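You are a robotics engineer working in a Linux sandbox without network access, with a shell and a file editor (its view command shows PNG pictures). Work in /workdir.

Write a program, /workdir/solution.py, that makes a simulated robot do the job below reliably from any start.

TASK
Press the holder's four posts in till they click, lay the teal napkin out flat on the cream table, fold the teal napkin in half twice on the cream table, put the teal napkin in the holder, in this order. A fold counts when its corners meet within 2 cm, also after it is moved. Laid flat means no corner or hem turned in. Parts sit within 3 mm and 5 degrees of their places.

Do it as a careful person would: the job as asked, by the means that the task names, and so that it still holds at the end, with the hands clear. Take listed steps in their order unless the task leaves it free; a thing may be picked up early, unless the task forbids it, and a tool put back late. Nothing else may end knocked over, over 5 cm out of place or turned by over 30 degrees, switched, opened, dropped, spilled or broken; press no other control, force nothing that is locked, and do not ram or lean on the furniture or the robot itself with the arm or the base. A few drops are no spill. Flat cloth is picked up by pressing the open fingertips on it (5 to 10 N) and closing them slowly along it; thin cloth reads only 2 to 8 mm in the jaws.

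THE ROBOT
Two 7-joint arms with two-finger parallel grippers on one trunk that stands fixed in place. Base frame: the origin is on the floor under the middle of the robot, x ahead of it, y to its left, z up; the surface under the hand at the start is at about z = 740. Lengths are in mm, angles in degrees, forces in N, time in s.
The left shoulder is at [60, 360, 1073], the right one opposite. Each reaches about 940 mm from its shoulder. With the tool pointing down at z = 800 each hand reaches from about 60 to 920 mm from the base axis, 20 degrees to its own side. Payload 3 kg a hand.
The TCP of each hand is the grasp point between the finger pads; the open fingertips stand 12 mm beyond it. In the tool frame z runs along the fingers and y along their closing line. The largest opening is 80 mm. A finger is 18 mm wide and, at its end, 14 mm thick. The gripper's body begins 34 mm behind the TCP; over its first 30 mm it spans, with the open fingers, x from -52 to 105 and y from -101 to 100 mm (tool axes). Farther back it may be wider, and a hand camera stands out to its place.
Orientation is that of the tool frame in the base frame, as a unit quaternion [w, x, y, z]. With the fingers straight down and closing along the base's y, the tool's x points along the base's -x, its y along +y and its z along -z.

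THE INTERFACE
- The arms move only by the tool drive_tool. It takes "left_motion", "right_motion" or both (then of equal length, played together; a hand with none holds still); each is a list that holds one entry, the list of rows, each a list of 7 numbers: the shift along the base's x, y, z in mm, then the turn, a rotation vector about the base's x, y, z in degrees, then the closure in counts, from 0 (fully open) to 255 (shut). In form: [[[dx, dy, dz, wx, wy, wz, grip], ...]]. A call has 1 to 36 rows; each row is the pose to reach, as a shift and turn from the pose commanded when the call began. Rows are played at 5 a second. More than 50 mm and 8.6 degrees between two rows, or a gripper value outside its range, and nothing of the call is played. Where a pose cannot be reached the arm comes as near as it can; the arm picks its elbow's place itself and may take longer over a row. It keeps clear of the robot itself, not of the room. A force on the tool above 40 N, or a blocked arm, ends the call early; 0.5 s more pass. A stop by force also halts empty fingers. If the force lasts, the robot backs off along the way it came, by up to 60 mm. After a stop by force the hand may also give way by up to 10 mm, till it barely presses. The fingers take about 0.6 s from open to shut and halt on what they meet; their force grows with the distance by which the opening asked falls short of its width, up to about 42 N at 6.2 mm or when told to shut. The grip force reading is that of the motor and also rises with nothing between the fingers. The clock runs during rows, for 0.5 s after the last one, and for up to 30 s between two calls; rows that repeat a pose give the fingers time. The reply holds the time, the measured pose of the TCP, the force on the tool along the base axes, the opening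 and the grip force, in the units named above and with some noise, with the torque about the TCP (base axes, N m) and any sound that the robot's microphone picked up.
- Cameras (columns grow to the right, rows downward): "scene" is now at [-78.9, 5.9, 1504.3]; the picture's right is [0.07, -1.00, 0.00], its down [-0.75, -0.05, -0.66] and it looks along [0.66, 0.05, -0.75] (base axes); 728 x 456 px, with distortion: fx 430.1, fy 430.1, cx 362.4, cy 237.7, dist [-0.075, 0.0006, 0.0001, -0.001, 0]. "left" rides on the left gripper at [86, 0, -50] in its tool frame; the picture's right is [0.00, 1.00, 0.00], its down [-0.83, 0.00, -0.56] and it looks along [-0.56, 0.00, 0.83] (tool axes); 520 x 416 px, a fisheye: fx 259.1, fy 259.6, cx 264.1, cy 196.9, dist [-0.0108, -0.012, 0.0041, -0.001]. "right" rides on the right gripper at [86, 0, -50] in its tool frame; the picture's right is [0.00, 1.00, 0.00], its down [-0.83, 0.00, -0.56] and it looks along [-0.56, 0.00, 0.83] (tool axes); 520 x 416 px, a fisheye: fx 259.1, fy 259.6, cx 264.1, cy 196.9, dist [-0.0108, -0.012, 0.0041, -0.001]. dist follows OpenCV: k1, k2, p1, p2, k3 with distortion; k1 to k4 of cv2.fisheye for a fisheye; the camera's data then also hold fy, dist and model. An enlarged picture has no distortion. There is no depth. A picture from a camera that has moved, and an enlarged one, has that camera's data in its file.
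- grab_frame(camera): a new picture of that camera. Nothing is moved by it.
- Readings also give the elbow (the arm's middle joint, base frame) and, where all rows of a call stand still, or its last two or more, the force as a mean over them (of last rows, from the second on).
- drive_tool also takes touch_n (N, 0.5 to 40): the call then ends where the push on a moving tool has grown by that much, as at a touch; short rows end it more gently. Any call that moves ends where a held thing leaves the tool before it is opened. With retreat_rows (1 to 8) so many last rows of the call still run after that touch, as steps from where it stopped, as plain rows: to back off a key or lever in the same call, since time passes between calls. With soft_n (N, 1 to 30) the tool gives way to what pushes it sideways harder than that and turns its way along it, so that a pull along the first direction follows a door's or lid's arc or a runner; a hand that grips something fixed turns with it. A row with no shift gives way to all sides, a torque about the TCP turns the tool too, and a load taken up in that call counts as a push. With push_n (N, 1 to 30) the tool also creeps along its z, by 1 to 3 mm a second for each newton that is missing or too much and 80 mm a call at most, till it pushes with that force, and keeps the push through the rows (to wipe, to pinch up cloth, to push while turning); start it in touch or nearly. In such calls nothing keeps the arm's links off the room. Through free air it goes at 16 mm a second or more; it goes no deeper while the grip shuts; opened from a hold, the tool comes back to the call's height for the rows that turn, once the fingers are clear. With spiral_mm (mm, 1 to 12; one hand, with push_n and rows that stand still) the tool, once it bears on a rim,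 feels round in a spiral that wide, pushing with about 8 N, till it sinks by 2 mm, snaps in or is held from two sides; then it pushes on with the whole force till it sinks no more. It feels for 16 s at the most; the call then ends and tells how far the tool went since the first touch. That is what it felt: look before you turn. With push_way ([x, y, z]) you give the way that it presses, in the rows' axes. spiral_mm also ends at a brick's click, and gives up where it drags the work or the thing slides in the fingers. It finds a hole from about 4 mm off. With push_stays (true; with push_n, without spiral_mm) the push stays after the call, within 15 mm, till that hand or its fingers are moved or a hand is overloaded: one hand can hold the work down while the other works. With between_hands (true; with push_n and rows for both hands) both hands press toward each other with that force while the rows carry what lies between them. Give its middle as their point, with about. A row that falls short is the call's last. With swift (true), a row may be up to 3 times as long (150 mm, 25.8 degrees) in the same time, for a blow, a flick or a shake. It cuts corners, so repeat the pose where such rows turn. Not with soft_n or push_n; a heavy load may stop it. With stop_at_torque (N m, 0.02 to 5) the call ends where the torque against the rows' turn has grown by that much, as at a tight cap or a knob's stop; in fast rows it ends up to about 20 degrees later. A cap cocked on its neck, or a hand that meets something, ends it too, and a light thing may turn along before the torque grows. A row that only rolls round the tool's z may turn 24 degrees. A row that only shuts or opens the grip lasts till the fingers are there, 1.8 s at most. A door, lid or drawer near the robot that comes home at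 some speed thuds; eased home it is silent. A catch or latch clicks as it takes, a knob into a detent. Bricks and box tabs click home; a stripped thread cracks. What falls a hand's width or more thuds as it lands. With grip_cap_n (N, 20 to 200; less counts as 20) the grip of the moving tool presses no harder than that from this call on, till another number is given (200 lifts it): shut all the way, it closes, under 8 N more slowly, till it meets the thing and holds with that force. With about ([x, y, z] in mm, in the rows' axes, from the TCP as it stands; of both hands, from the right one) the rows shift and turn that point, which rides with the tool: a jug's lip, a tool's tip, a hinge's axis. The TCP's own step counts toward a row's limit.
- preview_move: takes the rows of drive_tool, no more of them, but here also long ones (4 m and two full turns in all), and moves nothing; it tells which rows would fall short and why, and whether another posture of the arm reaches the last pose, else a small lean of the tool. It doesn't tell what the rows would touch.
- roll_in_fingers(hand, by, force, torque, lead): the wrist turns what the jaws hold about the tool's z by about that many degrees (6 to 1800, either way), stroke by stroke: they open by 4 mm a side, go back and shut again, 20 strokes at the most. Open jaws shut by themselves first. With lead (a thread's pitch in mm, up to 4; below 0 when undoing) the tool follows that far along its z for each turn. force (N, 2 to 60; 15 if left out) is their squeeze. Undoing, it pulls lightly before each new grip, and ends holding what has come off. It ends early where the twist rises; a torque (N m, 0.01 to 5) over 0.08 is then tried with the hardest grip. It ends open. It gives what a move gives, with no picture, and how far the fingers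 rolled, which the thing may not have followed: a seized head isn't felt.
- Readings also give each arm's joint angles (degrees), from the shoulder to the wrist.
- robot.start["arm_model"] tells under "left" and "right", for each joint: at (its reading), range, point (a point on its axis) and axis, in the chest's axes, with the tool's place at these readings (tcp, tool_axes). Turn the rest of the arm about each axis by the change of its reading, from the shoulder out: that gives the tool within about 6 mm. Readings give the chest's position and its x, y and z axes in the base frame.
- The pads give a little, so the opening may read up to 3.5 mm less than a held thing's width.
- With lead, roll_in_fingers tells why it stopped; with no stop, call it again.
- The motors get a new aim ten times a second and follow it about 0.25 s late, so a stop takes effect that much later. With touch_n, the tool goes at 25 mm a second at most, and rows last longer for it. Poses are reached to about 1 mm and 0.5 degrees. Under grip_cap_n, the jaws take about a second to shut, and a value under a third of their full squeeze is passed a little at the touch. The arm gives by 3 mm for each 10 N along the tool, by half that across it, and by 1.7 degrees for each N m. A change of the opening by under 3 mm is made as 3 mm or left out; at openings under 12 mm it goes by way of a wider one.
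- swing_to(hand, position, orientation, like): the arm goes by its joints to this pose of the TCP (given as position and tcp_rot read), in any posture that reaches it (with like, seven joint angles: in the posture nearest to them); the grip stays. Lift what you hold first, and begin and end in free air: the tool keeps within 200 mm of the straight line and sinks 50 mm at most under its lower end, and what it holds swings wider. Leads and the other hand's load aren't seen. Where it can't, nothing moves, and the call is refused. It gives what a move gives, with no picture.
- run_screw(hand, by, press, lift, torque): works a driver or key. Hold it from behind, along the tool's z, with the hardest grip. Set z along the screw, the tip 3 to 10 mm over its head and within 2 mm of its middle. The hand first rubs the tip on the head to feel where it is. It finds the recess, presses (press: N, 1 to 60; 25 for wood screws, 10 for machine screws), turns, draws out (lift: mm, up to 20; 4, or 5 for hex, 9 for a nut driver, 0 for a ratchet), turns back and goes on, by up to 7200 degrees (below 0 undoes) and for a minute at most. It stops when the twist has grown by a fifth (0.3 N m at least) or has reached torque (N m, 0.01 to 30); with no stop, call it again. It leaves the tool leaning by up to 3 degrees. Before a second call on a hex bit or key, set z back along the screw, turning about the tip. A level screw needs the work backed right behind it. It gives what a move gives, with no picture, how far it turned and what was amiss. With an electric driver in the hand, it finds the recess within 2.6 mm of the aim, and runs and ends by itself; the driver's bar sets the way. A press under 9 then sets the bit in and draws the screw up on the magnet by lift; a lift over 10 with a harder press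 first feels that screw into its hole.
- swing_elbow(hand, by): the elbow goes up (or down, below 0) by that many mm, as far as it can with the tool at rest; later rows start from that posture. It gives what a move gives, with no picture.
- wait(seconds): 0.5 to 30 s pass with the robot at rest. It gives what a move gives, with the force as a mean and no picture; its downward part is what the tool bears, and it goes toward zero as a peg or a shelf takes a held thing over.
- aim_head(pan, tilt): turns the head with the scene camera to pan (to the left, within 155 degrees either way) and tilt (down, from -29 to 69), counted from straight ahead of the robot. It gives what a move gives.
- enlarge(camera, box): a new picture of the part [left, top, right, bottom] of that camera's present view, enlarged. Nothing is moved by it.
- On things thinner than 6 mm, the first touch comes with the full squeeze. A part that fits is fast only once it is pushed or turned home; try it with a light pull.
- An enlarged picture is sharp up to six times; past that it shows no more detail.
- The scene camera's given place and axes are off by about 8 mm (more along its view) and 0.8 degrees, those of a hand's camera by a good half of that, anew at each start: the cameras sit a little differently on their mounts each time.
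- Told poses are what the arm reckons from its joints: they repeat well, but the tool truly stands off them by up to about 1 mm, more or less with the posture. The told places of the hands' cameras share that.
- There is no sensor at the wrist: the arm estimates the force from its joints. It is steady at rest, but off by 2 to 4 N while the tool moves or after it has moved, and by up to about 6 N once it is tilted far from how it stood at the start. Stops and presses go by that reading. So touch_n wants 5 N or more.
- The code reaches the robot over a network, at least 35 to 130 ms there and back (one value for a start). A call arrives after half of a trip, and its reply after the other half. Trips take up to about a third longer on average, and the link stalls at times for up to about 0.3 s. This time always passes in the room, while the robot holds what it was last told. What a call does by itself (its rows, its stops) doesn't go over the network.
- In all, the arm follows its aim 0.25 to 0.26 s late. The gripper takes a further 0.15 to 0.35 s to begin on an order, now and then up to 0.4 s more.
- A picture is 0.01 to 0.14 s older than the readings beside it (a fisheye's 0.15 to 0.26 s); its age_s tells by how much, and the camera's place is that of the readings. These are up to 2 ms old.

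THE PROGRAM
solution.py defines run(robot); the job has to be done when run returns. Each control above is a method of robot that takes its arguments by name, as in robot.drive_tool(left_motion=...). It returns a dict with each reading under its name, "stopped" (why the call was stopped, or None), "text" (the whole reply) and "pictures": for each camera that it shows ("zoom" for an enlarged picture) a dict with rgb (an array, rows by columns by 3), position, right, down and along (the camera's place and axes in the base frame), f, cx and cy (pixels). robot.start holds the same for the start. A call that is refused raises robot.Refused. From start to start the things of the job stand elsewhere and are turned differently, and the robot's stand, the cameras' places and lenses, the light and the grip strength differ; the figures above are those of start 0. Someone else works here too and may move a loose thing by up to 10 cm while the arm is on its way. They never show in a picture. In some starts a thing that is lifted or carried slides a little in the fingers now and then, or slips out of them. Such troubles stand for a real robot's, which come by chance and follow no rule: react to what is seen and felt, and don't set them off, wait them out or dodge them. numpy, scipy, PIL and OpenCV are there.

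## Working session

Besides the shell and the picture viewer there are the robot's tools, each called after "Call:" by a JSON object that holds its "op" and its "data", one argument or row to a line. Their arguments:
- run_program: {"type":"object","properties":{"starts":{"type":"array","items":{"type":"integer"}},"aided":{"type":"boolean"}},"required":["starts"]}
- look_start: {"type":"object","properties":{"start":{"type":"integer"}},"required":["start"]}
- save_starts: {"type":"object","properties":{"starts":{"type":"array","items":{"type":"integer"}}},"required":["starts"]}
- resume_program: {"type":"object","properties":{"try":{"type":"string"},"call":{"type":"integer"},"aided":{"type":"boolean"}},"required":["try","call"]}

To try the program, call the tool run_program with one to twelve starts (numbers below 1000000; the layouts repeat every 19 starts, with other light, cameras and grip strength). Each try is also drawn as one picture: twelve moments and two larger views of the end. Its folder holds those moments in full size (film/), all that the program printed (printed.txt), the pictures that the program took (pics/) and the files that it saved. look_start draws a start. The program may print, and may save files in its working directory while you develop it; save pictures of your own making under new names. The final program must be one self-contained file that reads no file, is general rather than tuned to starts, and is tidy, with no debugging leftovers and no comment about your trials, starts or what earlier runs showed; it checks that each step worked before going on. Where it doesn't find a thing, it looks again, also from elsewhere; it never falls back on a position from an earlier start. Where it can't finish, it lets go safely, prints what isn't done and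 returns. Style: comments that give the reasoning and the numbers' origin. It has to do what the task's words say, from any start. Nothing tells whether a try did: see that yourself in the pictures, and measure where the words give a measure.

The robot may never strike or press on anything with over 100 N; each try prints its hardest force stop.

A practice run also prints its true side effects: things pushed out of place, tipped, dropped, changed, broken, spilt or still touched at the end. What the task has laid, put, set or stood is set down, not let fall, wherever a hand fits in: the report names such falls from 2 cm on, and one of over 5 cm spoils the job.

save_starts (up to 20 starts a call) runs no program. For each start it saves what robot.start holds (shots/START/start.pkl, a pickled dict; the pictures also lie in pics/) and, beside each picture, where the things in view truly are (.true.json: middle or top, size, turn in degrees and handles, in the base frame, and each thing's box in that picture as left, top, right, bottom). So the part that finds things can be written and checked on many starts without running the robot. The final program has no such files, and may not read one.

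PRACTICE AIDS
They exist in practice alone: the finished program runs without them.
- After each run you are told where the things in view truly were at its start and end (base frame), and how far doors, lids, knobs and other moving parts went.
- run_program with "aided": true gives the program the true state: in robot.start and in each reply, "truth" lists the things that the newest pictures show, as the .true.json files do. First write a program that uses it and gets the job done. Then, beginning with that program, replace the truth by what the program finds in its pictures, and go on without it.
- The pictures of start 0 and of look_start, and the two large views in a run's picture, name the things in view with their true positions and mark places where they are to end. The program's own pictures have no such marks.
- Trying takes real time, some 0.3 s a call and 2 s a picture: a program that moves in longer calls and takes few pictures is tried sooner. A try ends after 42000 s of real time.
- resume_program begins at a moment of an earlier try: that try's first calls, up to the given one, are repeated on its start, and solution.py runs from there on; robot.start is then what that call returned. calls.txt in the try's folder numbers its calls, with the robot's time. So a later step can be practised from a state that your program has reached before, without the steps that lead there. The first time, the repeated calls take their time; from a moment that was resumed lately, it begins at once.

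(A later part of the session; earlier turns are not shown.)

View /workdir/v/a.png

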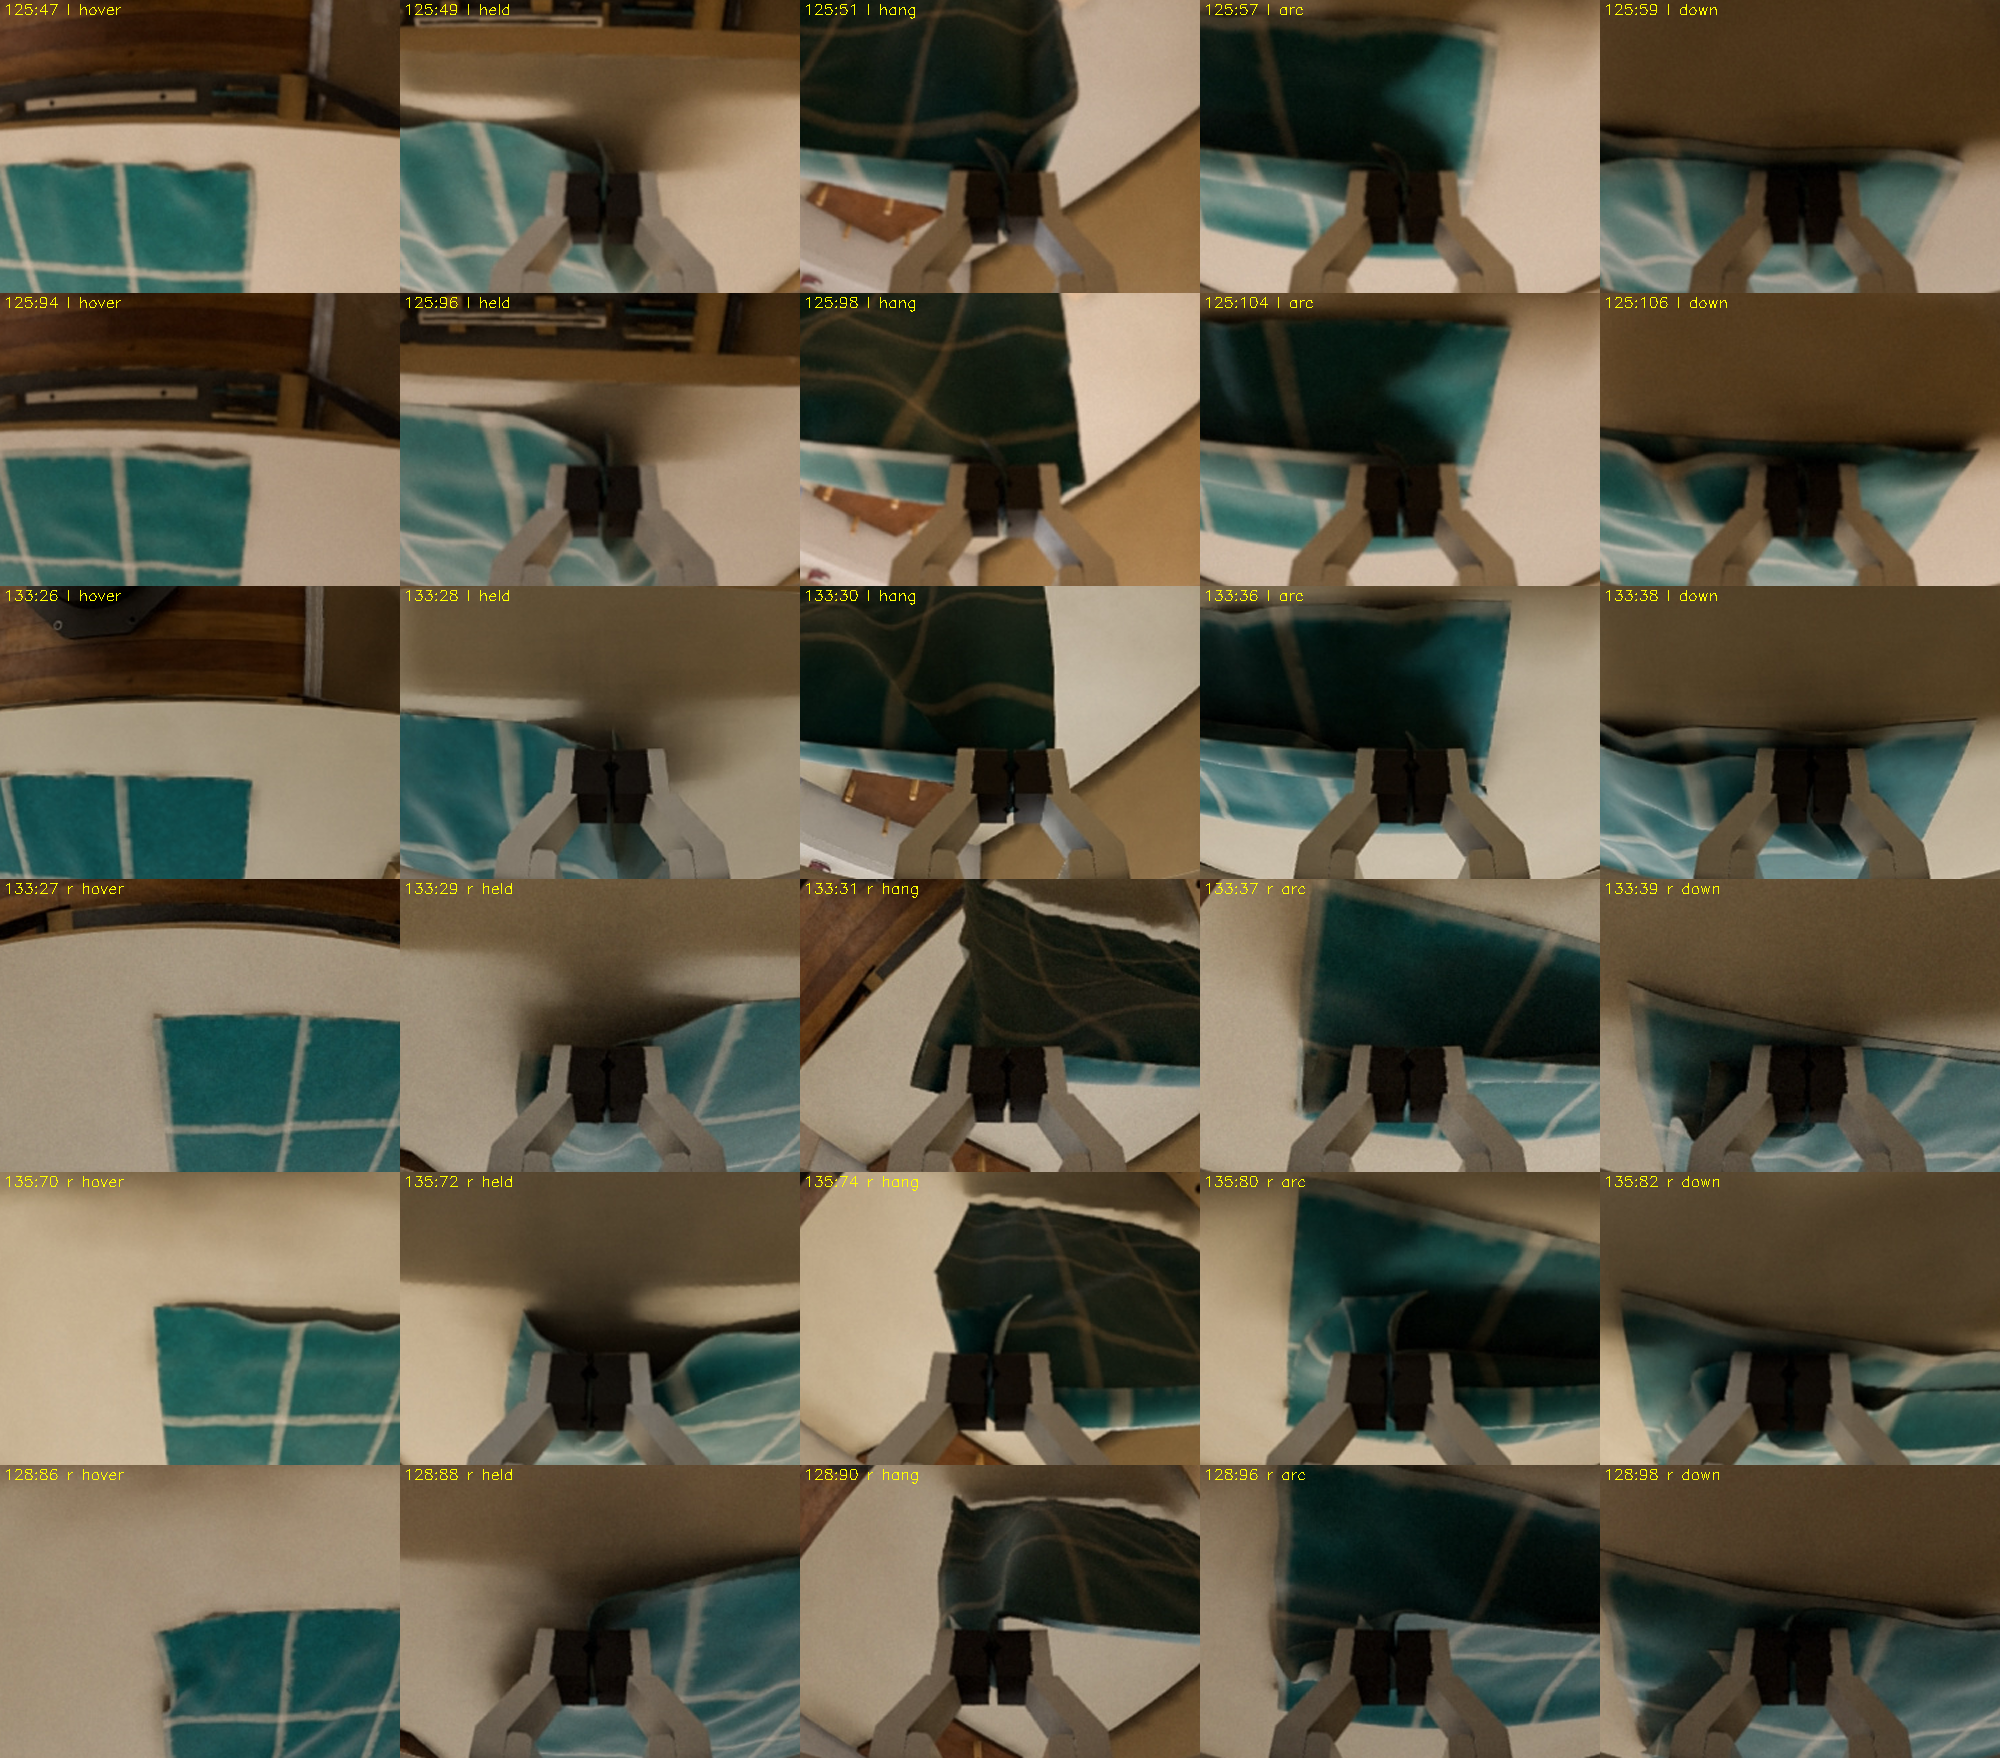

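```bash
cd /workdir; cat > /tmp/hs.py <<'E'
import re,glob,json,sys,numpy as np
for r in sorted(glob.glob('/workdir/runs/1[56]?_start*')):
    try: L=open(r+'/log.txt').read().splitlines()
    except: continue
    for i,l in enumerate(L):
        if l.startswith('  #fold_first'):
            j=i-2
            while j>0 and not L[j].startswith('SEE'): j-=1
            B=L[j:i]
            g=lambda t:[x for x in B if x.startswith('  '+t)]
            if not g('@held') : continue
            def two(x):
                gap=int(x.split()[1]); C=np.array(json.loads(x[x.index('[['):])); a=C[np.argmin(np.linalg.norm(C,axis=1))]; C2=C+[0,gap,0]; b=C2[np.argmin(np.linalg.norm(C2,axis=1))]*[1,-1,1]; return a.tolist(),b.tolist(),gap
            C=np.array(json.loads(l[l.index('[['):])); o=np.argsort(C[:,0]); d=[round(np.linalg.norm(C[o[a]]-C[o[b]])) for a,b in((2,3),(0,1))]
            p=g('pinch')[0]; lean=re.findall(r'lean (\[[^\]]*\])',p); F=re.search(r'F (\[[^\]]*\])',p).group(1); w=re.search(r' w (\[[^\]]*\])',p).group(1)
            h=two(g('@held')[0]); dn=two(g('@down')[0]) if g('@down') else None
            ends=[x[x.rindex('['):] for x in g('end')]
            print(r[14:17],r.split('start')[1],'res',d,'held',*h,'down',*(dn or ['-']),w,'F',' '.join(F.strip('[]').split()[:2]),'stops',len([x for x in B[:B.index(p)] if 'stop:' in x]),*ends)
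E
python3 /tmp/hs.py | sed 's/, /,/g'
```

```text
151 72 res [19,17] held [-4,6,-28] [-4,1,-30] 266 down [-1,15,-14] [-5,14,-14] 267 [2.4,2.4] F 8.3 6.2 stops 0 [(3,0,0)] [(0,0,-1)]
151 73 res [14,16] held [-3,4,-28] [-3,1,-30] 255 down [-1,14,-13] [-1,16,-13] 266 [2.2,2.2] F 13.1 6.5 stops 0 [(1,0,1)] [(0,2,0)]
151 73 res [21,13] held [-6,5,-28] [-6,1,-29] 257 down [-3,15,-13] [-5,16,-14] 262 [2.2,2.2] F 4.1 6.3 stops 0 [(1,-1,0)] [(0,0,2)]
151 74 res [23,17] held [-5,6,-27] [-4,4,-29] 265 down [-3,16,-12] [-3,15,-13] 266 [1.8,1.8] F 10.6 5. stops 0 [(1,0,1)] [(2,1,-2)]
151 75 res [20,13] held [-3,5,-28] [-6,7,-27] 259 down [-2,15,-15] [-5,14,-16] 263 [2.0,2.0] F 5.5 7.4 stops 0 [(3,1,-1)] [(2,0,-1)]
151 76 res [12,9] held [-6,8,-29] [-3,2,-31] 260 down [0,15,-14] [-6,14,-14] 266 [2.3,2.3] F 2. 3. stops 2 [(3,0,2)] [(0,1,0)]
151 77 res [8,10] held [-9,8,-25] [-8,6,-30] 265 down [-5,15,-14] [-6,16,-14] 263 [1.7,2.0] F 6.5 7.6 stops 0 [(0,-3,1)] [(1,-3,1)]
151 79 res [33,9] held [-5,17,-21] [-5,4,-30] 271 down [2,20,-15] [-5,13,-14] 253 [1.7,1.7] F 2.2 1.9 stops 4 [(3,3,-2)] [(2,0,1)]
151 80 res [14,17] held [-5,11,-24] [-4,10,-26] 262 down [-2,14,-13] [-4,14,-13] 266 [2.3,2.3] F 7.6 5.6 stops 0 [(2,0,2)] [(1,1,0)]
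151 82 res [16,15] held [-4,6,-28] [-4,5,-29] 256 down [-7,14,-14] [-2,17,-14] 263 [2.3,2.0] F 2.3 7.7 stops 0 [(3,2,0)] [(0,1,-3)]
151 82 res [9,13] held [-4,10,-25] [14,29,-21] 263 down [-3,16,-14] [12,17,8] 265 [2.3,2.0] F 5.4 5.7 stops 0 [(2,0,0)] [(1,2,-3)]
153 84 res [13,11] held [-4,7,-28] [-7,6,-30] 264 down [-1,16,-14] [2,12,-14] 264 [1.6,2.3] F 16.8 6.1 stops 0 [(0,-1,-2)] [(3,-2,1)]
153 85 res [11,7] held [-3,6,-28] [-3,11,-23] 255 down [-2,15,-13] [-3,16,-13] 271 [2.1,2.1] F 11.5 6.8 stops 0 [(3,1,-1)] [(0,2,-3)]
153 85 res [17,34] held [-5,5,-28] [-1,7,-29] 256 down [0,13,-13] [14,-1,-13] 272 [1.5,2.3] F 2.4 7. stops 0 [(2,0,2)] [(1,4,3)]
153 86 res [15,14] held [-4,7,-29] [-5,13,-23] 262 down [-2,15,-14] [-5,16,-14] 265 [2.3,2.3] F 20.2 7.1 stops 0 [(0,2,-1)] [(1,0,5)]
153 87 res [9,12] held [-7,5,-28] [-4,2,-30] 262 down [-6,14,-14] [-2,17,-14] 265 [2.1,2.1] F 13.1 6.5 stops 0 [(3,-3,7)] [(0,0,-2)]
153 88 res [51,10] held [-2,3,-31] [-5,9,-29] 262 down [14,-1,-15] [-2,16,-15] 264 [1.8,2.0] F 20.8 6.9 stops 0 [(2,4,3)] [(3,-1,-1)]
153 88 res [11,18] held [-8,7,-25] [8,1,-13] 257 down [-3,13,-14] [2,13,-14] 265 [2.0,1.8] F 27. 6.3 stops 0 [(0,-1,0)] [(1,10,10)]
153 89 res [4,7] held [-4,6,-27] [-2,9,-28] 266 down [1,15,-14] [2,16,-14] 265 [1.8,1.8] F 8.3 7.5 stops 0 [(2,0,2)] [(3,2,-2)]
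153 90 res [15,9] held [-2,3,-30] [-5,9,-27] 259 down [2,14,-14] [-5,14,-14] 266 [2.2,1.8] F 8.5 6.1 stops 0 [(2,2,1)] [(3,1,-2)]
153 90 res [15,15] held [-4,9,-26] [-3,8,-28] 260 down [0,14,-14] [-3,15,-14] 266 [2.2,2.2] F 14.9 8.4 stops 0 [(2,3,3)] [(3,1,-2)]
153 91 res [11,25] held [-3,9,-27] [-6,14,-23] 248 down [1,14,-14] [7,28,-7] 247 [2.3,1.9] F 9.8 12.2 stops 0 [(2,1,5)] [(3,7,16)]
153 92 res [19,26] held [-2,9,-26] [-2,1,-29] 265 down [1,14,-13] [9,1,-13] 267 [2.2,2.0] F 7.3 8.4 stops 0 [(2,3,2)] [(1,0,3)]
153 93 res [12,9] held [-6,8,-27] [-4,3,-29] 265 down [-1,15,-13] [-2,14,-14] 265 [1.7,2.3] F 7.4 8. stops 0 [(3,-1,3)] [(2,1,0)]
153 94 res [26,22] held [3,34,-31] [6,3,-31] 257 down [8,26,-12] [7,12,-13] 256 [1.6,2.2] F 15.8 8.3 stops 0 [(1,12,-1)] [(2,9,0)]
153 94 res [14,17] held [-3,13,-23] [-3,6,-28] 264 down [-1,16,-14] [0,16,-14] 264 [1.9,2.2] F 5. 11.5 stops 0 [(2,-1,1)] [(1,1,-2)]
153 95 res [17,4] held [-4,6,-28] [-7,9,-28] 265 down [1,13,-14] [-4,17,-14] 257 [2.0,2.4] F 13.2 5.5 stops 0 [(0,2,4)] [(1,-3,2)]
157 100 res [365,369] held [-8,43,-25] [-3,12,-25] 262 down - [0.0,1.7] F 4.9 6.2 stops 0 [(0,-1,0)] [(1,1,0)]
157 100 res [14,13] held [-7,11,-24] [-5,13,-24] 259 down [-3,15,-13] [-5,16,-13] 260 [2.0,2.0] F 16.2 6. stops 0 [(0,-1,2)] [(1,0,-1)]
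157 101 res [20,9] held [-3,2,-31] [-6,10,-28] 258 down [4,14,-15] [-5,15,-15] 264 [2.2,1.9] F 7.8 10.6 stops 0 [(2,3,0)] [(1,3,7)]
157 102 res [12,11] held [-4,6,-29] [-5,4,-32] 255 down [1,16,-13] [0,17,-13] 261 [2.3,2.1] F 18.6 6. stops 0 [(1,0,0)] [(0,-1,-2)]
157 103 res [12,9] held [-4,4,-29] [-5,5,-29] 261 down [-3,14,-14] [-6,15,-14] 261 [2.2,1.9] F 2.7 9.8 stops 0 [(3,1,-3)] [(2,-1,1)]
157 104 res [14,10] held [-5,10,-25] [-1,4,-28] 262 down [-1,16,-14] [-2,14,-14] 262 [2.0,2.1] F 14.7 8.3 stops 0 [(2,2,1)] [(1,3,-1)]
157 104 res [16,18] held [-4,3,-29] [-7,1,-30] 263 down [2,15,-15] [-5,17,-15] 259 [2.1,2.0] F 1.6 16.4 stops 1 [(1,-1,2)] [(0,-1,-1)]
157 105 res [9,6] held [-5,6,-28] [-6,1,-29] 263 down [-5,16,-13] [-6,15,-14] 261 [2.0,2.0] F 3.7 7.5 stops 0 [(1,-2,-1)] [(0,-1,1)]
157 107 res [7,12] held [-8,11,-25] [-6,10,-28] 262 down [-7,15,-14] [-4,16,-14] 261 [1.8,1.8] F 6.8 6.3 stops 0 [(0,-3,-3)] [(1,-2,2)]
157 96 res [14,9] held [-3,0,-29] [-3,8,-28] 259 down [1,14,-14] [-1,16,-14] 261 [2.1,2.1] F 20.2 5.4 stops 0 [(2,2,0)] [(3,0,-1)]
157 96 res [23,10] held [-6,8,-26] [-5,7,-29] 265 down [0,16,-14] [-3,16,-14] 260 [2.1,2.1] F 17.3 8.6 stops 0 [(2,-1,2)] [(3,0,-2)]
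157 97 res [7,8] held [-3,6,-28] [-8,10,-26] 250 down [-1,15,-13] [-7,16,-14] 263 [2.0,2.4] F 5.8 7. stops 0 [(1,2,1)] [(0,-4,0)]
157 98 res [7,13] held [-6,5,-28] [-2,3,-30] 264 down [-3,15,-14] [0,15,-14] 263 [2.2,1.8] F 24.8 8.9 stops 0 [(2,-1,-1)] [(1,2,0)]
157 99 res [5,15] held [-5,13,-14] [-5,6,-30] 262 down [3,12,-14] [-5,15,-14] 244 [2.2,2.2] F 17. 8.2 stops 0 [(0,1,-1)] [(3,0,-1)]
158 109 res [8,8] held [-4,4,-29] [-4,1,-32] 265 down [-2,14,-14] [-4,15,-14] 264 [1.8,2.2] F 8.3 6.3 stops 0 [(3,-1,2)] [(0,-1,-1)]
158 110 res [11,21] held [-4,11,-25] [-7,9,-27] 258 down [-3,16,-14] [-4,17,-14] 259 [1.6,2.2] F 7.1 5.2 stops 0 [(0,-1,-3)] [(1,-1,3)]
158 111 res [17,9] held [-3,2,-29] [-3,1,-30] 262 down [-1,15,-14] [-4,15,-14] 261 [2.3,2.3] F 7.7 5.9 stops 0 [(2,3,0)] [(1,0,1)]
158 112 res [22,34] held [6,4,-30] [12,9,-21] 259 down [4,14,-13] [17,8,-13] 274 [2.2,1.8] F 13.1 6. stops 0 [(2,10,1)] [(1,8,8)]
158 113 res [9,7] held [-1,5,-29] [-1,12,-21] 254 down [1,15,-14] [-8,11,-13] 250 [2.0,2.1] F 5.2 9. stops 0 [(1,3,1)] [(0,7,-3)]
158 114 res [6,27] held [-8,12,-22] [-7,0,-31] 270 down [-7,13,-14] [7,0,-14] 261 [1.7,2.2] F 29.7 5. stops 2 [(0,0,-3)] [(1,-5,4)]
158 115 res [27,13] held [-3,8,-27] [-6,2,-30] 264 down [-1,15,-13] [-4,16,-14] 263 [1.9,2.0] F 6.2 7.2 stops 0 [(1,0,-2)] [(2,-1,0)]
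158 116 res [18,17] held [-3,12,-23] [-3,10,-26] 258 down [-2,16,-14] [-1,16,-14] 261 [1.6,2.3] F 5.3 5.5 stops 0 [(2,2,1)] [(3,2,3)]
158 117 res [12,11] held [-5,9,-27] [-2,2,-30] 262 down [-3,15,-13] [-2,14,-14] 260 [1.8,1.8] F 10.9 5.4 stops 0 [(3,-1,3)] [(2,2,0)]
158 118 res [12,21] held [-4,8,-28] [-2,6,-30] 264 down [-2,17,-14] [2,15,-14] 260 [2.1,1.8] F 11.7 6.7 stops 0 [(0,0,-4)] [(3,2,0)]
158 121 res [25,9] held [-5,6,-29] [-7,3,-31] 262 down [3,14,-14] [-5,15,-16] 263 [1.6,1.6] F 24.6 5. stops 0 [(3,-2,0)] [(0,-2,-3)]
161 124 res [11,14] held [-6,7,-28] [-5,11,-26] 262 down [-5,14,-13] [-2,15,-14] 262 [1.9,2.2] F 21.6 7.9 stops 0 [(1,-2,-3)] [(2,0,3)]
161 125 res [23,7] held [-6,-3,-29] [-4,3,-30] 263 down [8,1,-13] [-6,15,-13] 262 [2.4,2.4] F 8.8 6.3 stops 0 [(1,-4,5)] [(2,1,0)]
161 125 res [49,10] held [-5,1,-30] [-3,2,-31] 265 down [10,-1,-13] [-1,17,-13] 264 [2.4,2.4] F 11.1 8.3 stops 0 [(3,-3,4)] [(0,0,-1)]
161 126 res [11,9] held [-5,6,-28] [-7,5,-29] 264 down [-2,15,-14] [-6,15,-14] 262 [2.0,2.0] F 12.6 6.6 stops 0 [(1,-1,0)] [(0,-3,0)]
161 128 res [15,10] held [-7,6,-26] [-5,12,-26] 264 down [0,15,-14] [-4,16,-14] 261 [2.2,2.2] F 6.5 8.5 stops 0 [(0,-1,2)] [(1,1,1)]
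161 128 res [16,34] held [-4,10,-25] [23,19,-26] 257 down [0,16,-13] [15,26,-13] 244 [2.2,2.2] F 5.3 9.9 stops 0 [(2,1,2)] [(1,7,-3)]
161 129 res [7,16] held [-6,4,-28] [-5,5,-29] 262 down [-4,16,-13] [0,16,-14] 262 [1.7,1.7] F 15.4 8.6 stops 0 [(3,-2,3)] [(0,0,-1)]
161 131 res [13,18] held [-6,9,-26] [10,9,-24] 259 down [-1,15,-13] [11,9,-13] 264 [2.1,2.1] F 5.8 6.4 stops 0 [(2,-1,3)] [(1,9,4)]
161 132 res [9,8] held [-6,7,-28] [-4,3,-30] 263 down [-5,15,-13] [-4,14,-13] 260 [2.2,2.2] F 6. 7.3 stops 0 [(3,-1,-1)] [(2,0,1)]
161 133 res [54,23] held [-3,2,-30] [5,28,-19] 267 down [15,0,-14] [10,28,-14] 261 [2.0,1.4] F 39.1 8.2 stops 1 [(2,3,-1)] [(3,2,-1)]
161 133 res [12,13] held [-4,6,-28] [-4,12,-23] 264 down [-2,16,-14] [-2,17,-14] 261 [2.0,2.3] F 17.3 5.2 stops 0 [(2,1,-1)] [(3,0,1)]
161 134 res [13,9] held [-7,5,-28] [-5,1,-32] 261 down [-6,15,-14] [-6,14,-14] 262 [1.9,2.3] F 12.8 6.7 stops 0 [(3,-2,3)] [(0,0,1)]
161 134 res [15,9] held [-6,8,-27] [-5,3,-32] 263 down [-6,15,-13] [-6,15,-14] 261 [2.3,2.3] F 7. 6.3 stops 0 [(3,-1,1)] [(0,-1,-1)]
161 135 res [179,63] held [0,24,-25] [-6,4,-33] 256 down - [1.8,2.3] F 8. 7.6 stops 0 [(1,-2,0)] [(0,-2,-1)]
161 135 res [12,32] held [-3,13,-22] [-4,22,-33] 253 down [1,16,-14] [-1,1,-15] 267 [2.1,2.0] F 2.6 8. stops 0 [(3,2,8)] [(2,2,-5)]
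```

```bash
cd /workdir; cat > /tmp/mk2.py <<'E'
import sys; sys.path.insert(0,'/tmp')
from off import *
import glob,pickle,os
out=pickle.load(open('/tmp/match.pkl','rb')); out=[d for d in out if d['tag'] in('match','table_corner')]
hov=[]
for r in sorted(glob.glob('/workdir/runs/1[56]?_*')):
    if not os.path.exists(r+'/seen.pkl'): continue
    D=pickle.load(open(r+'/seen.pkl','rb'))
    for i,d in enumerate(D):
        d['name']=r.split('start')[1]+':%d'%i
        if d['tag']=='stack_top_zoom' and d['truth']:
            C=np.array(d['truth']['own_corners']); o=m.heading(m.wrap(d['holder'][2],90)+135)
            d.update(place=C[np.argmax(C[:,:2]@o),:2]-5*o,out=o,level=758.,ids=[int(np.argmax(C[:,2]))]); out.append(d)
        if d['tag']=='hover' and i+6<len(D) and D[i+2]['tag']=='held' and D[i+4]['tag']=='hang' and D[i+6]['tag']=='arc' and d['truth']: hov.append(d)
pickle.dump(out,open('/tmp/match.pkl','wb')); pickle.dump(hov,open('/tmp/hov.pkl','wb')); print(len(out),len(hov))
E
python3 /tmp/mk2.py; cat > /tmp/mv2.py <<'E'
from mv import *
S=[d for d in D if d['tag']!='match']
print([cv2.imdecode(d['picture']['rgb'],1).shape for d in D[:4]])
sheet([show(d) for d in S],5)
E
cd /tmp; python3 mv2.py
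```

```text
74 132
[(520, 520, 3), (520, 520, 3), (453, 728, 3), (520, 520, 3)]
```

View /workdir/v/a.png

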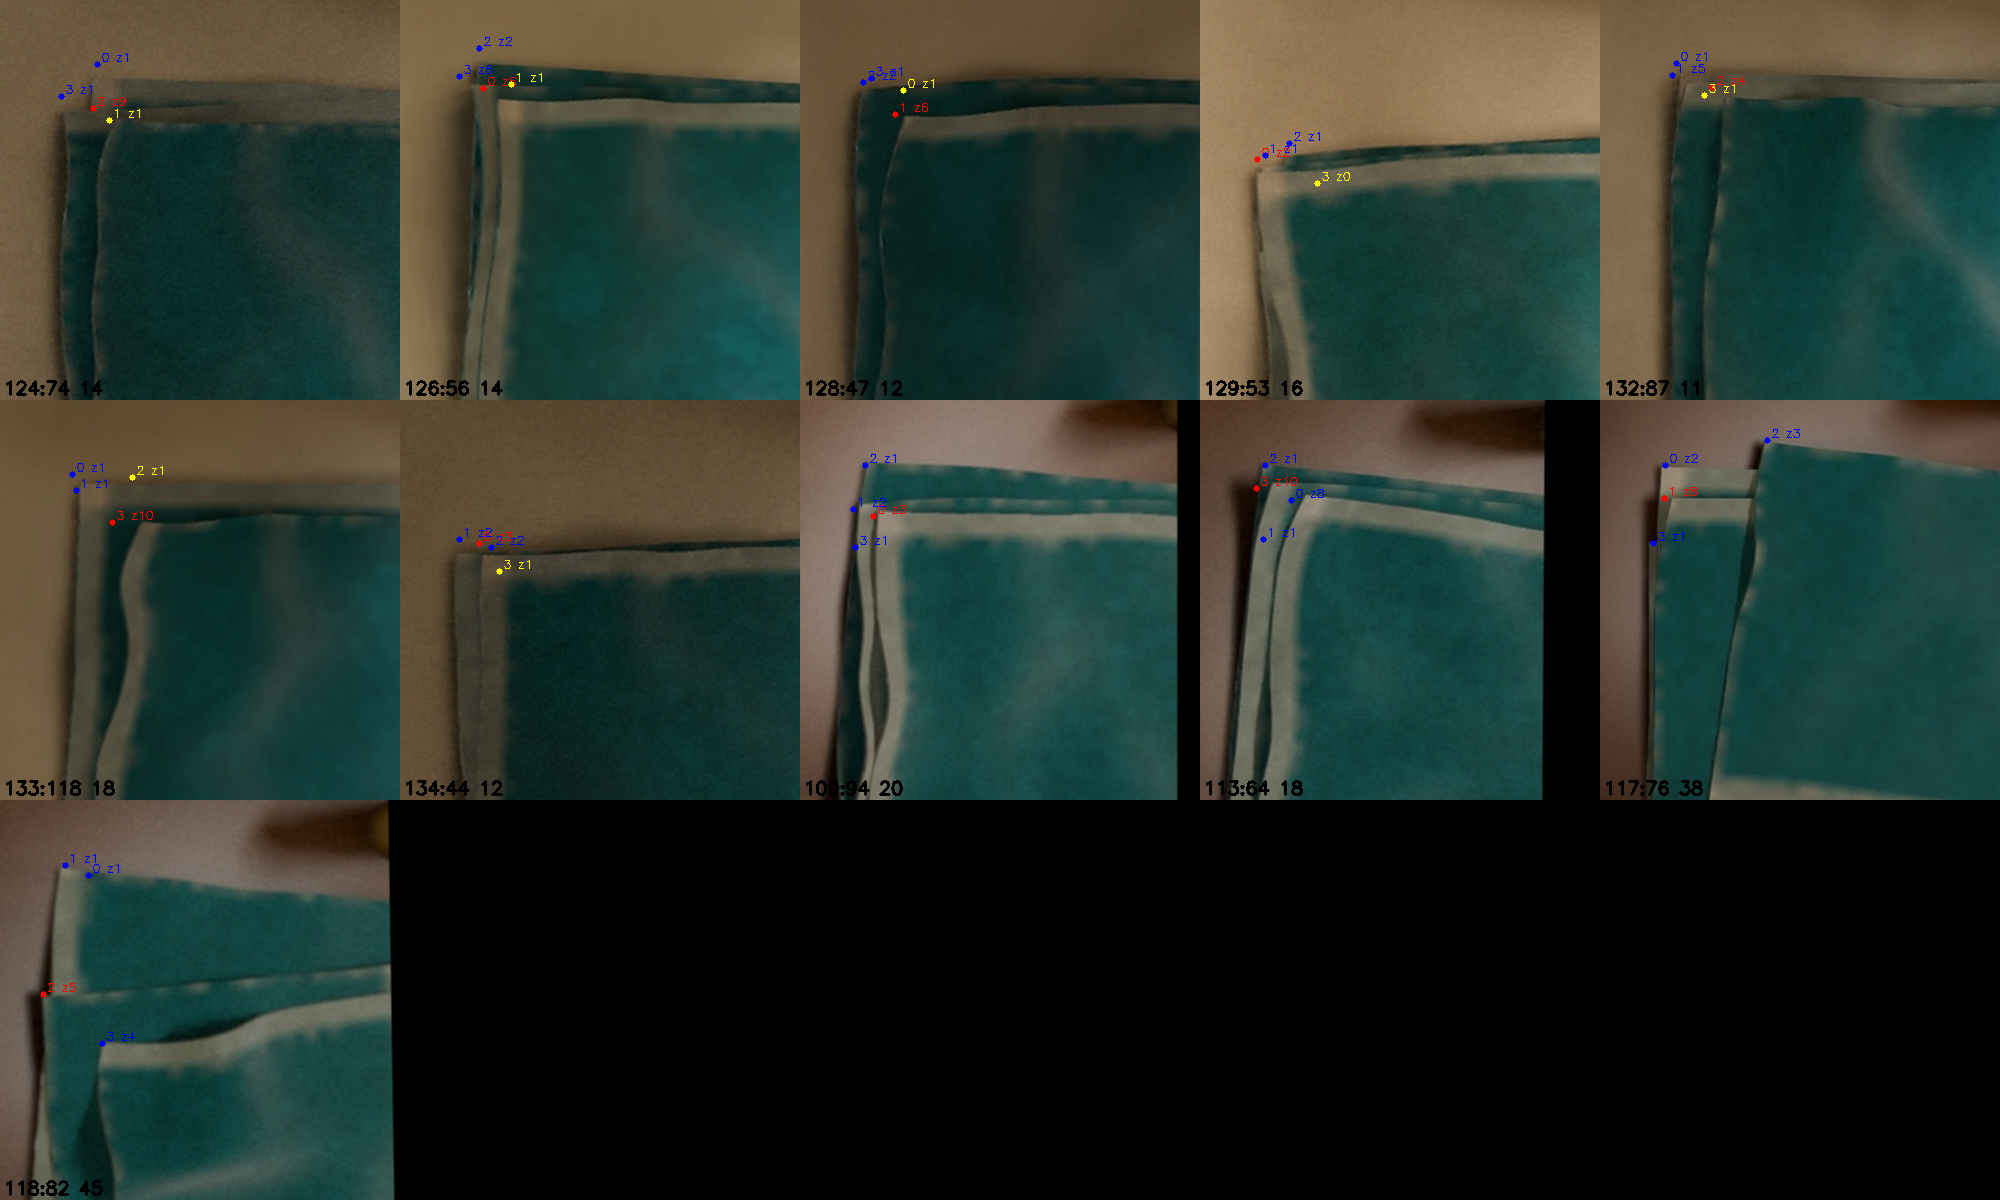

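```bash
cd /workdir; cat > /tmp/mv3.py <<'E'
from mv import *
from scipy import ndimage as nd
names='124:61 124:62 125:62 125:109 125:110 128:32 128:100 128:101 131:58 131:59 133:41 133:42 135:85 132:87 128:47 117:76 118:82 134:31'.split()
ims=[]
for d in D:
    if d['name'] not in names: continue
    v=prep(d); u,w=frame(d); g=m.level_grid(d['place'],u,w,(-20,80),(-20,80),d['level'])
    L=np.log(v.rgb.astype(np.float32).mean(2)+4); L=v.sample(g,cv2.GaussianBlur(L,(0,0),0.5))
    s=1.1
    a,b,c=(nd.gaussian_filter(L,s,order=o) for o in((2,0),(1,1),(0,2)))
    e=abs(a+c)/2+np.hypot((a-c)/2,b)
    # oriented: average the tensor along
    an=np.hypot(nd.gaussian_filter((a-c)/2*np.sign(a+c),2.0),nd.gaussian_filter(b*np.sign(a+c),2.0))
    print(d['name'],round(np.median(e[90:,90:])*1000,1),round(np.median(an[90:,90:])*1000,2))
    ims+=[cv2.resize(x,None,fx=1.6,fy=1.6) for x in (e*4000,an*16000)]
sheet(ims,6)
E
cd /tmp; python3 mv3.py
```

```text
124:61 9.6 1.46
124:62 7.2 1.37
125:62 6.3 0.99
125:109 6.1 1.02
125:110 7.4 1.27
128:32 8.2 1.43
128:47 7.0 1.01
128:100 8.9 1.83
128:101 9.1 1.46
131:58 6.4 1.11
131:59 9.2 1.4
132:87 7.9 1.2
133:41 6.0 1.23
133:42 7.7 1.16
134:31 10.9 1.71
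135:85 5.8 1.2
117:76 5.7 0.89
118:82 11.0 2.29
```

View /workdir/v/a.png

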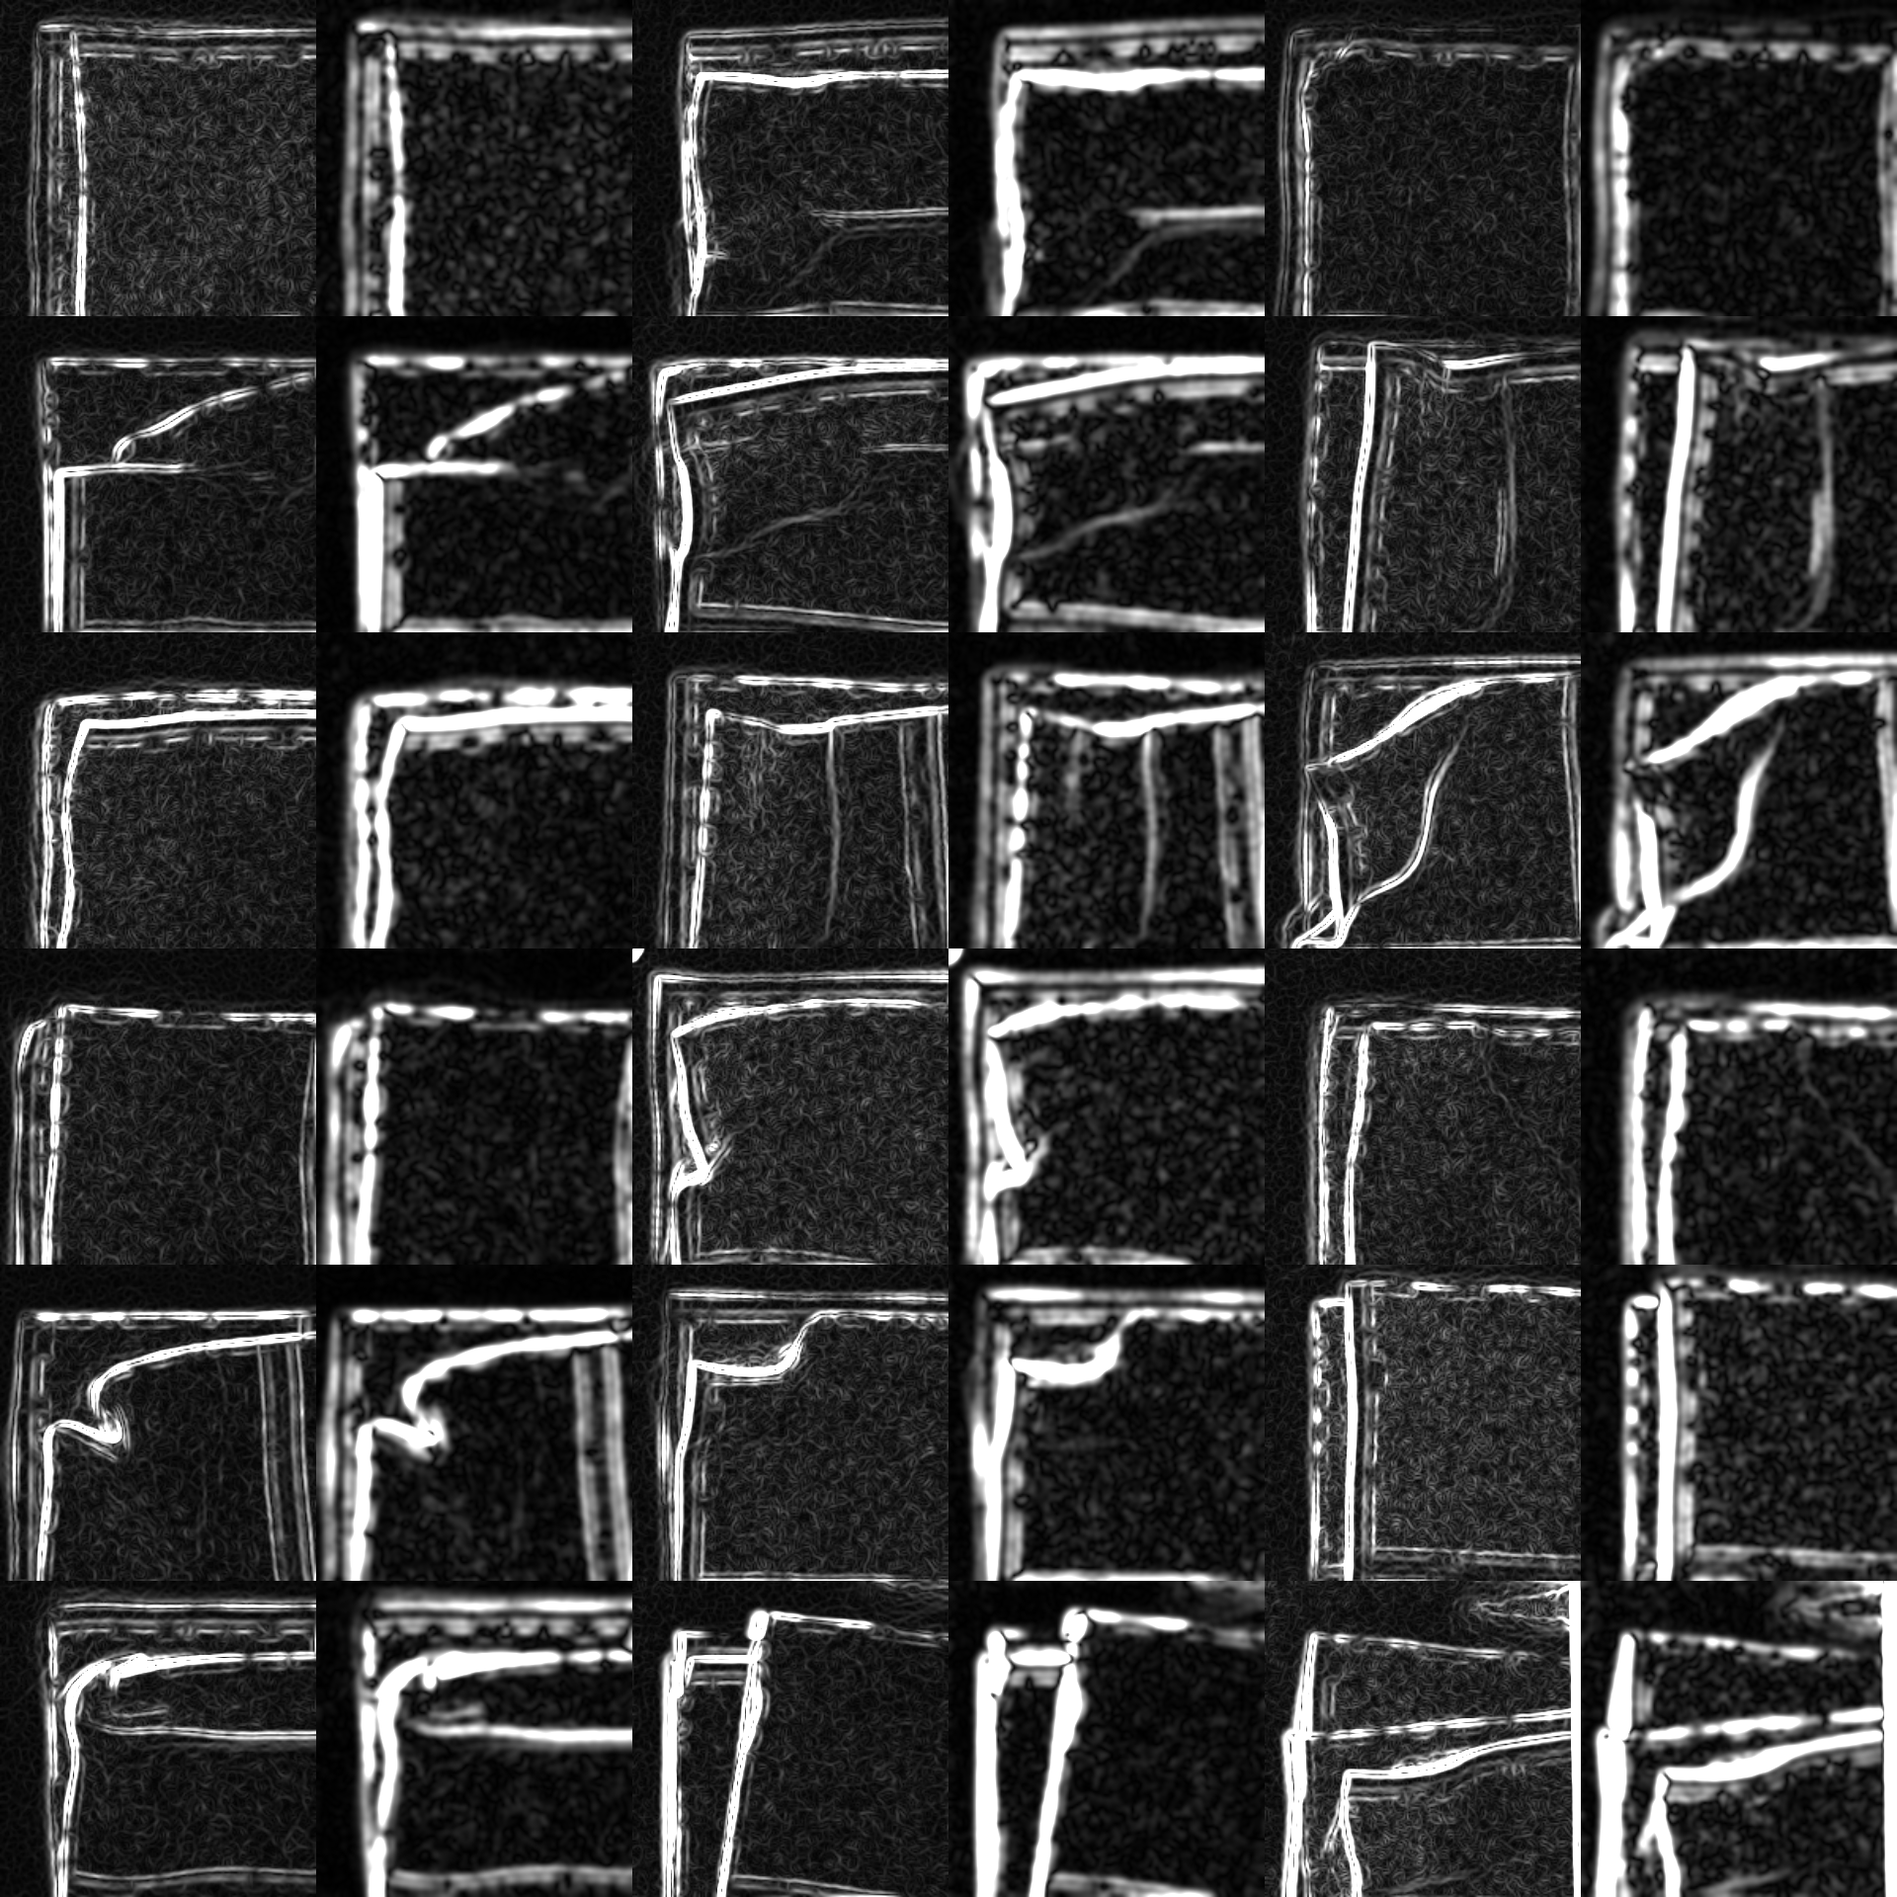

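```bash
cd /workdir/src; PYTHONPATH=/tmp python3 - <<'E'
from ed import F
F('e_shape.py').between('''    # The border is bluer''','''def level_grid''','''    # The border is bluer than the table beside it by 0.06 and more; in a shadow both are redder, but less so than any wood.
    ground = (tint > -0.08) & ((tint < 0.18) | (grid[..., 2] > HOLDER_Z))
    ground = (gap > 12) & (gap < 26) & ndimage.binary_erosion(ground, iterations=4) & seen(view, grid)
    beside = cv2.GaussianBlur(tint * ground, (0, 0), 24) / np.maximum(cv2.GaussianBlur(np.float32(ground), (0, 0), 24), 1e-3)
    border = (tint < np.minimum(beside - 0.04, 0.5 * beside + 0.03)) & (gap < reach) & seen(view, grid)
    return ndimage.binary_opening(teal | border, iterations=3)


''').rep('''def cloth_in(view, cream, grid):
    """Which points of a grid, in steps of 0.5 mm, show the napkin with its pale border."""''','''def cloth_in(view, cream, grid, reach=12.0):
    """Which points of a grid, in steps of 0.5 mm, show the napkin, with pale borders up to `reach` beyond its teal."""''').rep("(gap > 12) & (gap < 26)","(gap > reach) & (gap < reach + 14)").save()
E
cat > /tmp/lay.py <<'E'
from mv import *
from scipy import ndimage as nd, spatial
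TH=float(os.environ.get('TH',0.05))
def layers(view,cream,place,out,level):
    u,w=(m.heading(m.angle_of(out)+t) for t in (135,-135))
    grid=m.level_grid(place,u,w,(-35,75),(-35,75),level)
    cloth=m.cloth_in(view,cream,grid,20.0); teal=m.teal_in(view,cream,grid)
    L=view.sample(grid,cv2.GaussianBlur(np.log(view.rgb.astype(np.float32).mean(2)+4),(0,0),0.5))
    a,b,c=(nd.gaussian_filter(L,1.1,order=o) for o in((2,0),(1,1),(0,2)))
    e=abs(a+c)/2+np.hypot((a-c)/2,b)
    edge=e>TH
    r,q=np.indices((80,80)); wedge=(np.minimum(r,q)>=0.27*np.maximum(r,q))&(np.hypot(r,q)<80)
    def apex(marks,most,low=(0,0)):
        n=cv2.filter2D(np.float32(marks),-1,np.float32(wedge),anchor=(0,0),borderType=cv2.BORDER_CONSTANT)
        P=np.argwhere(n<most); P=P[np.all(P>=low,1)]
        return P[P.sum(1).argmin()]
    t=apex(edge|~nd.binary_closing(teal,iterations=1),20) if 0 else None
    top=apex(edge|~cloth,6)-3
    P=np.argwhere(cloth)
    sup=[P[np.argmin(P@m.heading(t))] for t in (22,45,68)]
    return np.array([top]+sup)/2-35,grid,cloth,edge
if __name__=='__main__':
    ims=[]
    skip='125:64 125:66 125:65 125:67 125:111 125:112 125:113 125:114 128:103 128:104 128:105 131:61 131:63 131:62 129:40 133:43 133:45 133:127 133:128 134:119 134:120'.split()
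    for d in D:
        if d['name'] in skip: continue
        v=prep(d); P,g,cloth,edge=layers(v,d['cream'],d['place'],d['out'],d['level'])
        T,n=truth(d); Q=np.array([t[1:] for t in T]); tr=spatial.distance.pdist(Q).max(); me=spatial.distance.pdist(P).max()
        print(f"{d['name']}{d['tag'][0]} {tr:.0f}/{me:.0f}",end='; ')
        im=v.sample(g).copy(); im[edge]=(255,255,255); im[cloth&~nd.binary_erosion(cloth)]=(255,0,255)
        for j,p in enumerate(P): cv2.circle(im,tuple(int(x) for x in (p[::-1]+35)*2),3,(255,0,0) if j==0 else (255,255,0),1)
        for p in Q: cv2.circle(im,tuple(int(x) for x in (p[1::-1]+35)*2),1,(0,0,255),-1)
        cv2.putText(im,f"{d['name']} {tr:.0f}/{me:.0f}",(3,14),0,0.5,(0,255,0),1); ims.append(im)
    sheet(ims,9)
E
cd /tmp; python3 lay.py
```

```text
124:61m 11/15; 124:62m 14/27; 124:74t 14/17; 124:82m 10/10; 125:62m 23/12; 125:63m 7/5; 125:109m 49/35; 125:110m 10/9; 126:43m 11/13; 126:44m 9/27; 126:56t 14/14; 126:64m 11/12; 128:32m 16/16; 128:33m 9/23; 128:34m 5/10; 128:35m 9/27; 128:47t 12/13; 128:55m 11/9; 128:100m 16/14; 128:101m 33/35; 128:102m 12/12; 129:38m 7/35; 129:39m 16/38; 129:41m 10/9; 129:53t 16/16; 129:61m 9/5; 131:58m 13/15; 131:59m 18/13; 131:60m 13/16; 132:74m 9/16; 132:75m 8/5; 132:87t 11/10; 132:95m 12/10; 133:41m 54/30; 133:42m 23/24; 133:44m 25/17; 133:46m 29/23; 133:105m 12/10; 133:106m 13/10; 133:118t 18/15; 133:126m 16/16; 134:31m 13/17; 134:32m 9/16; 134:44t 13/12; 134:52m 8/8; 134:117m 16/19; 134:118m 9/31; 135:84m 13/10; 135:85m 32/32; 109:94s 21/38; 113:64s 18/15; 117:76s 38/49; 118:82s 45/102; 
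```

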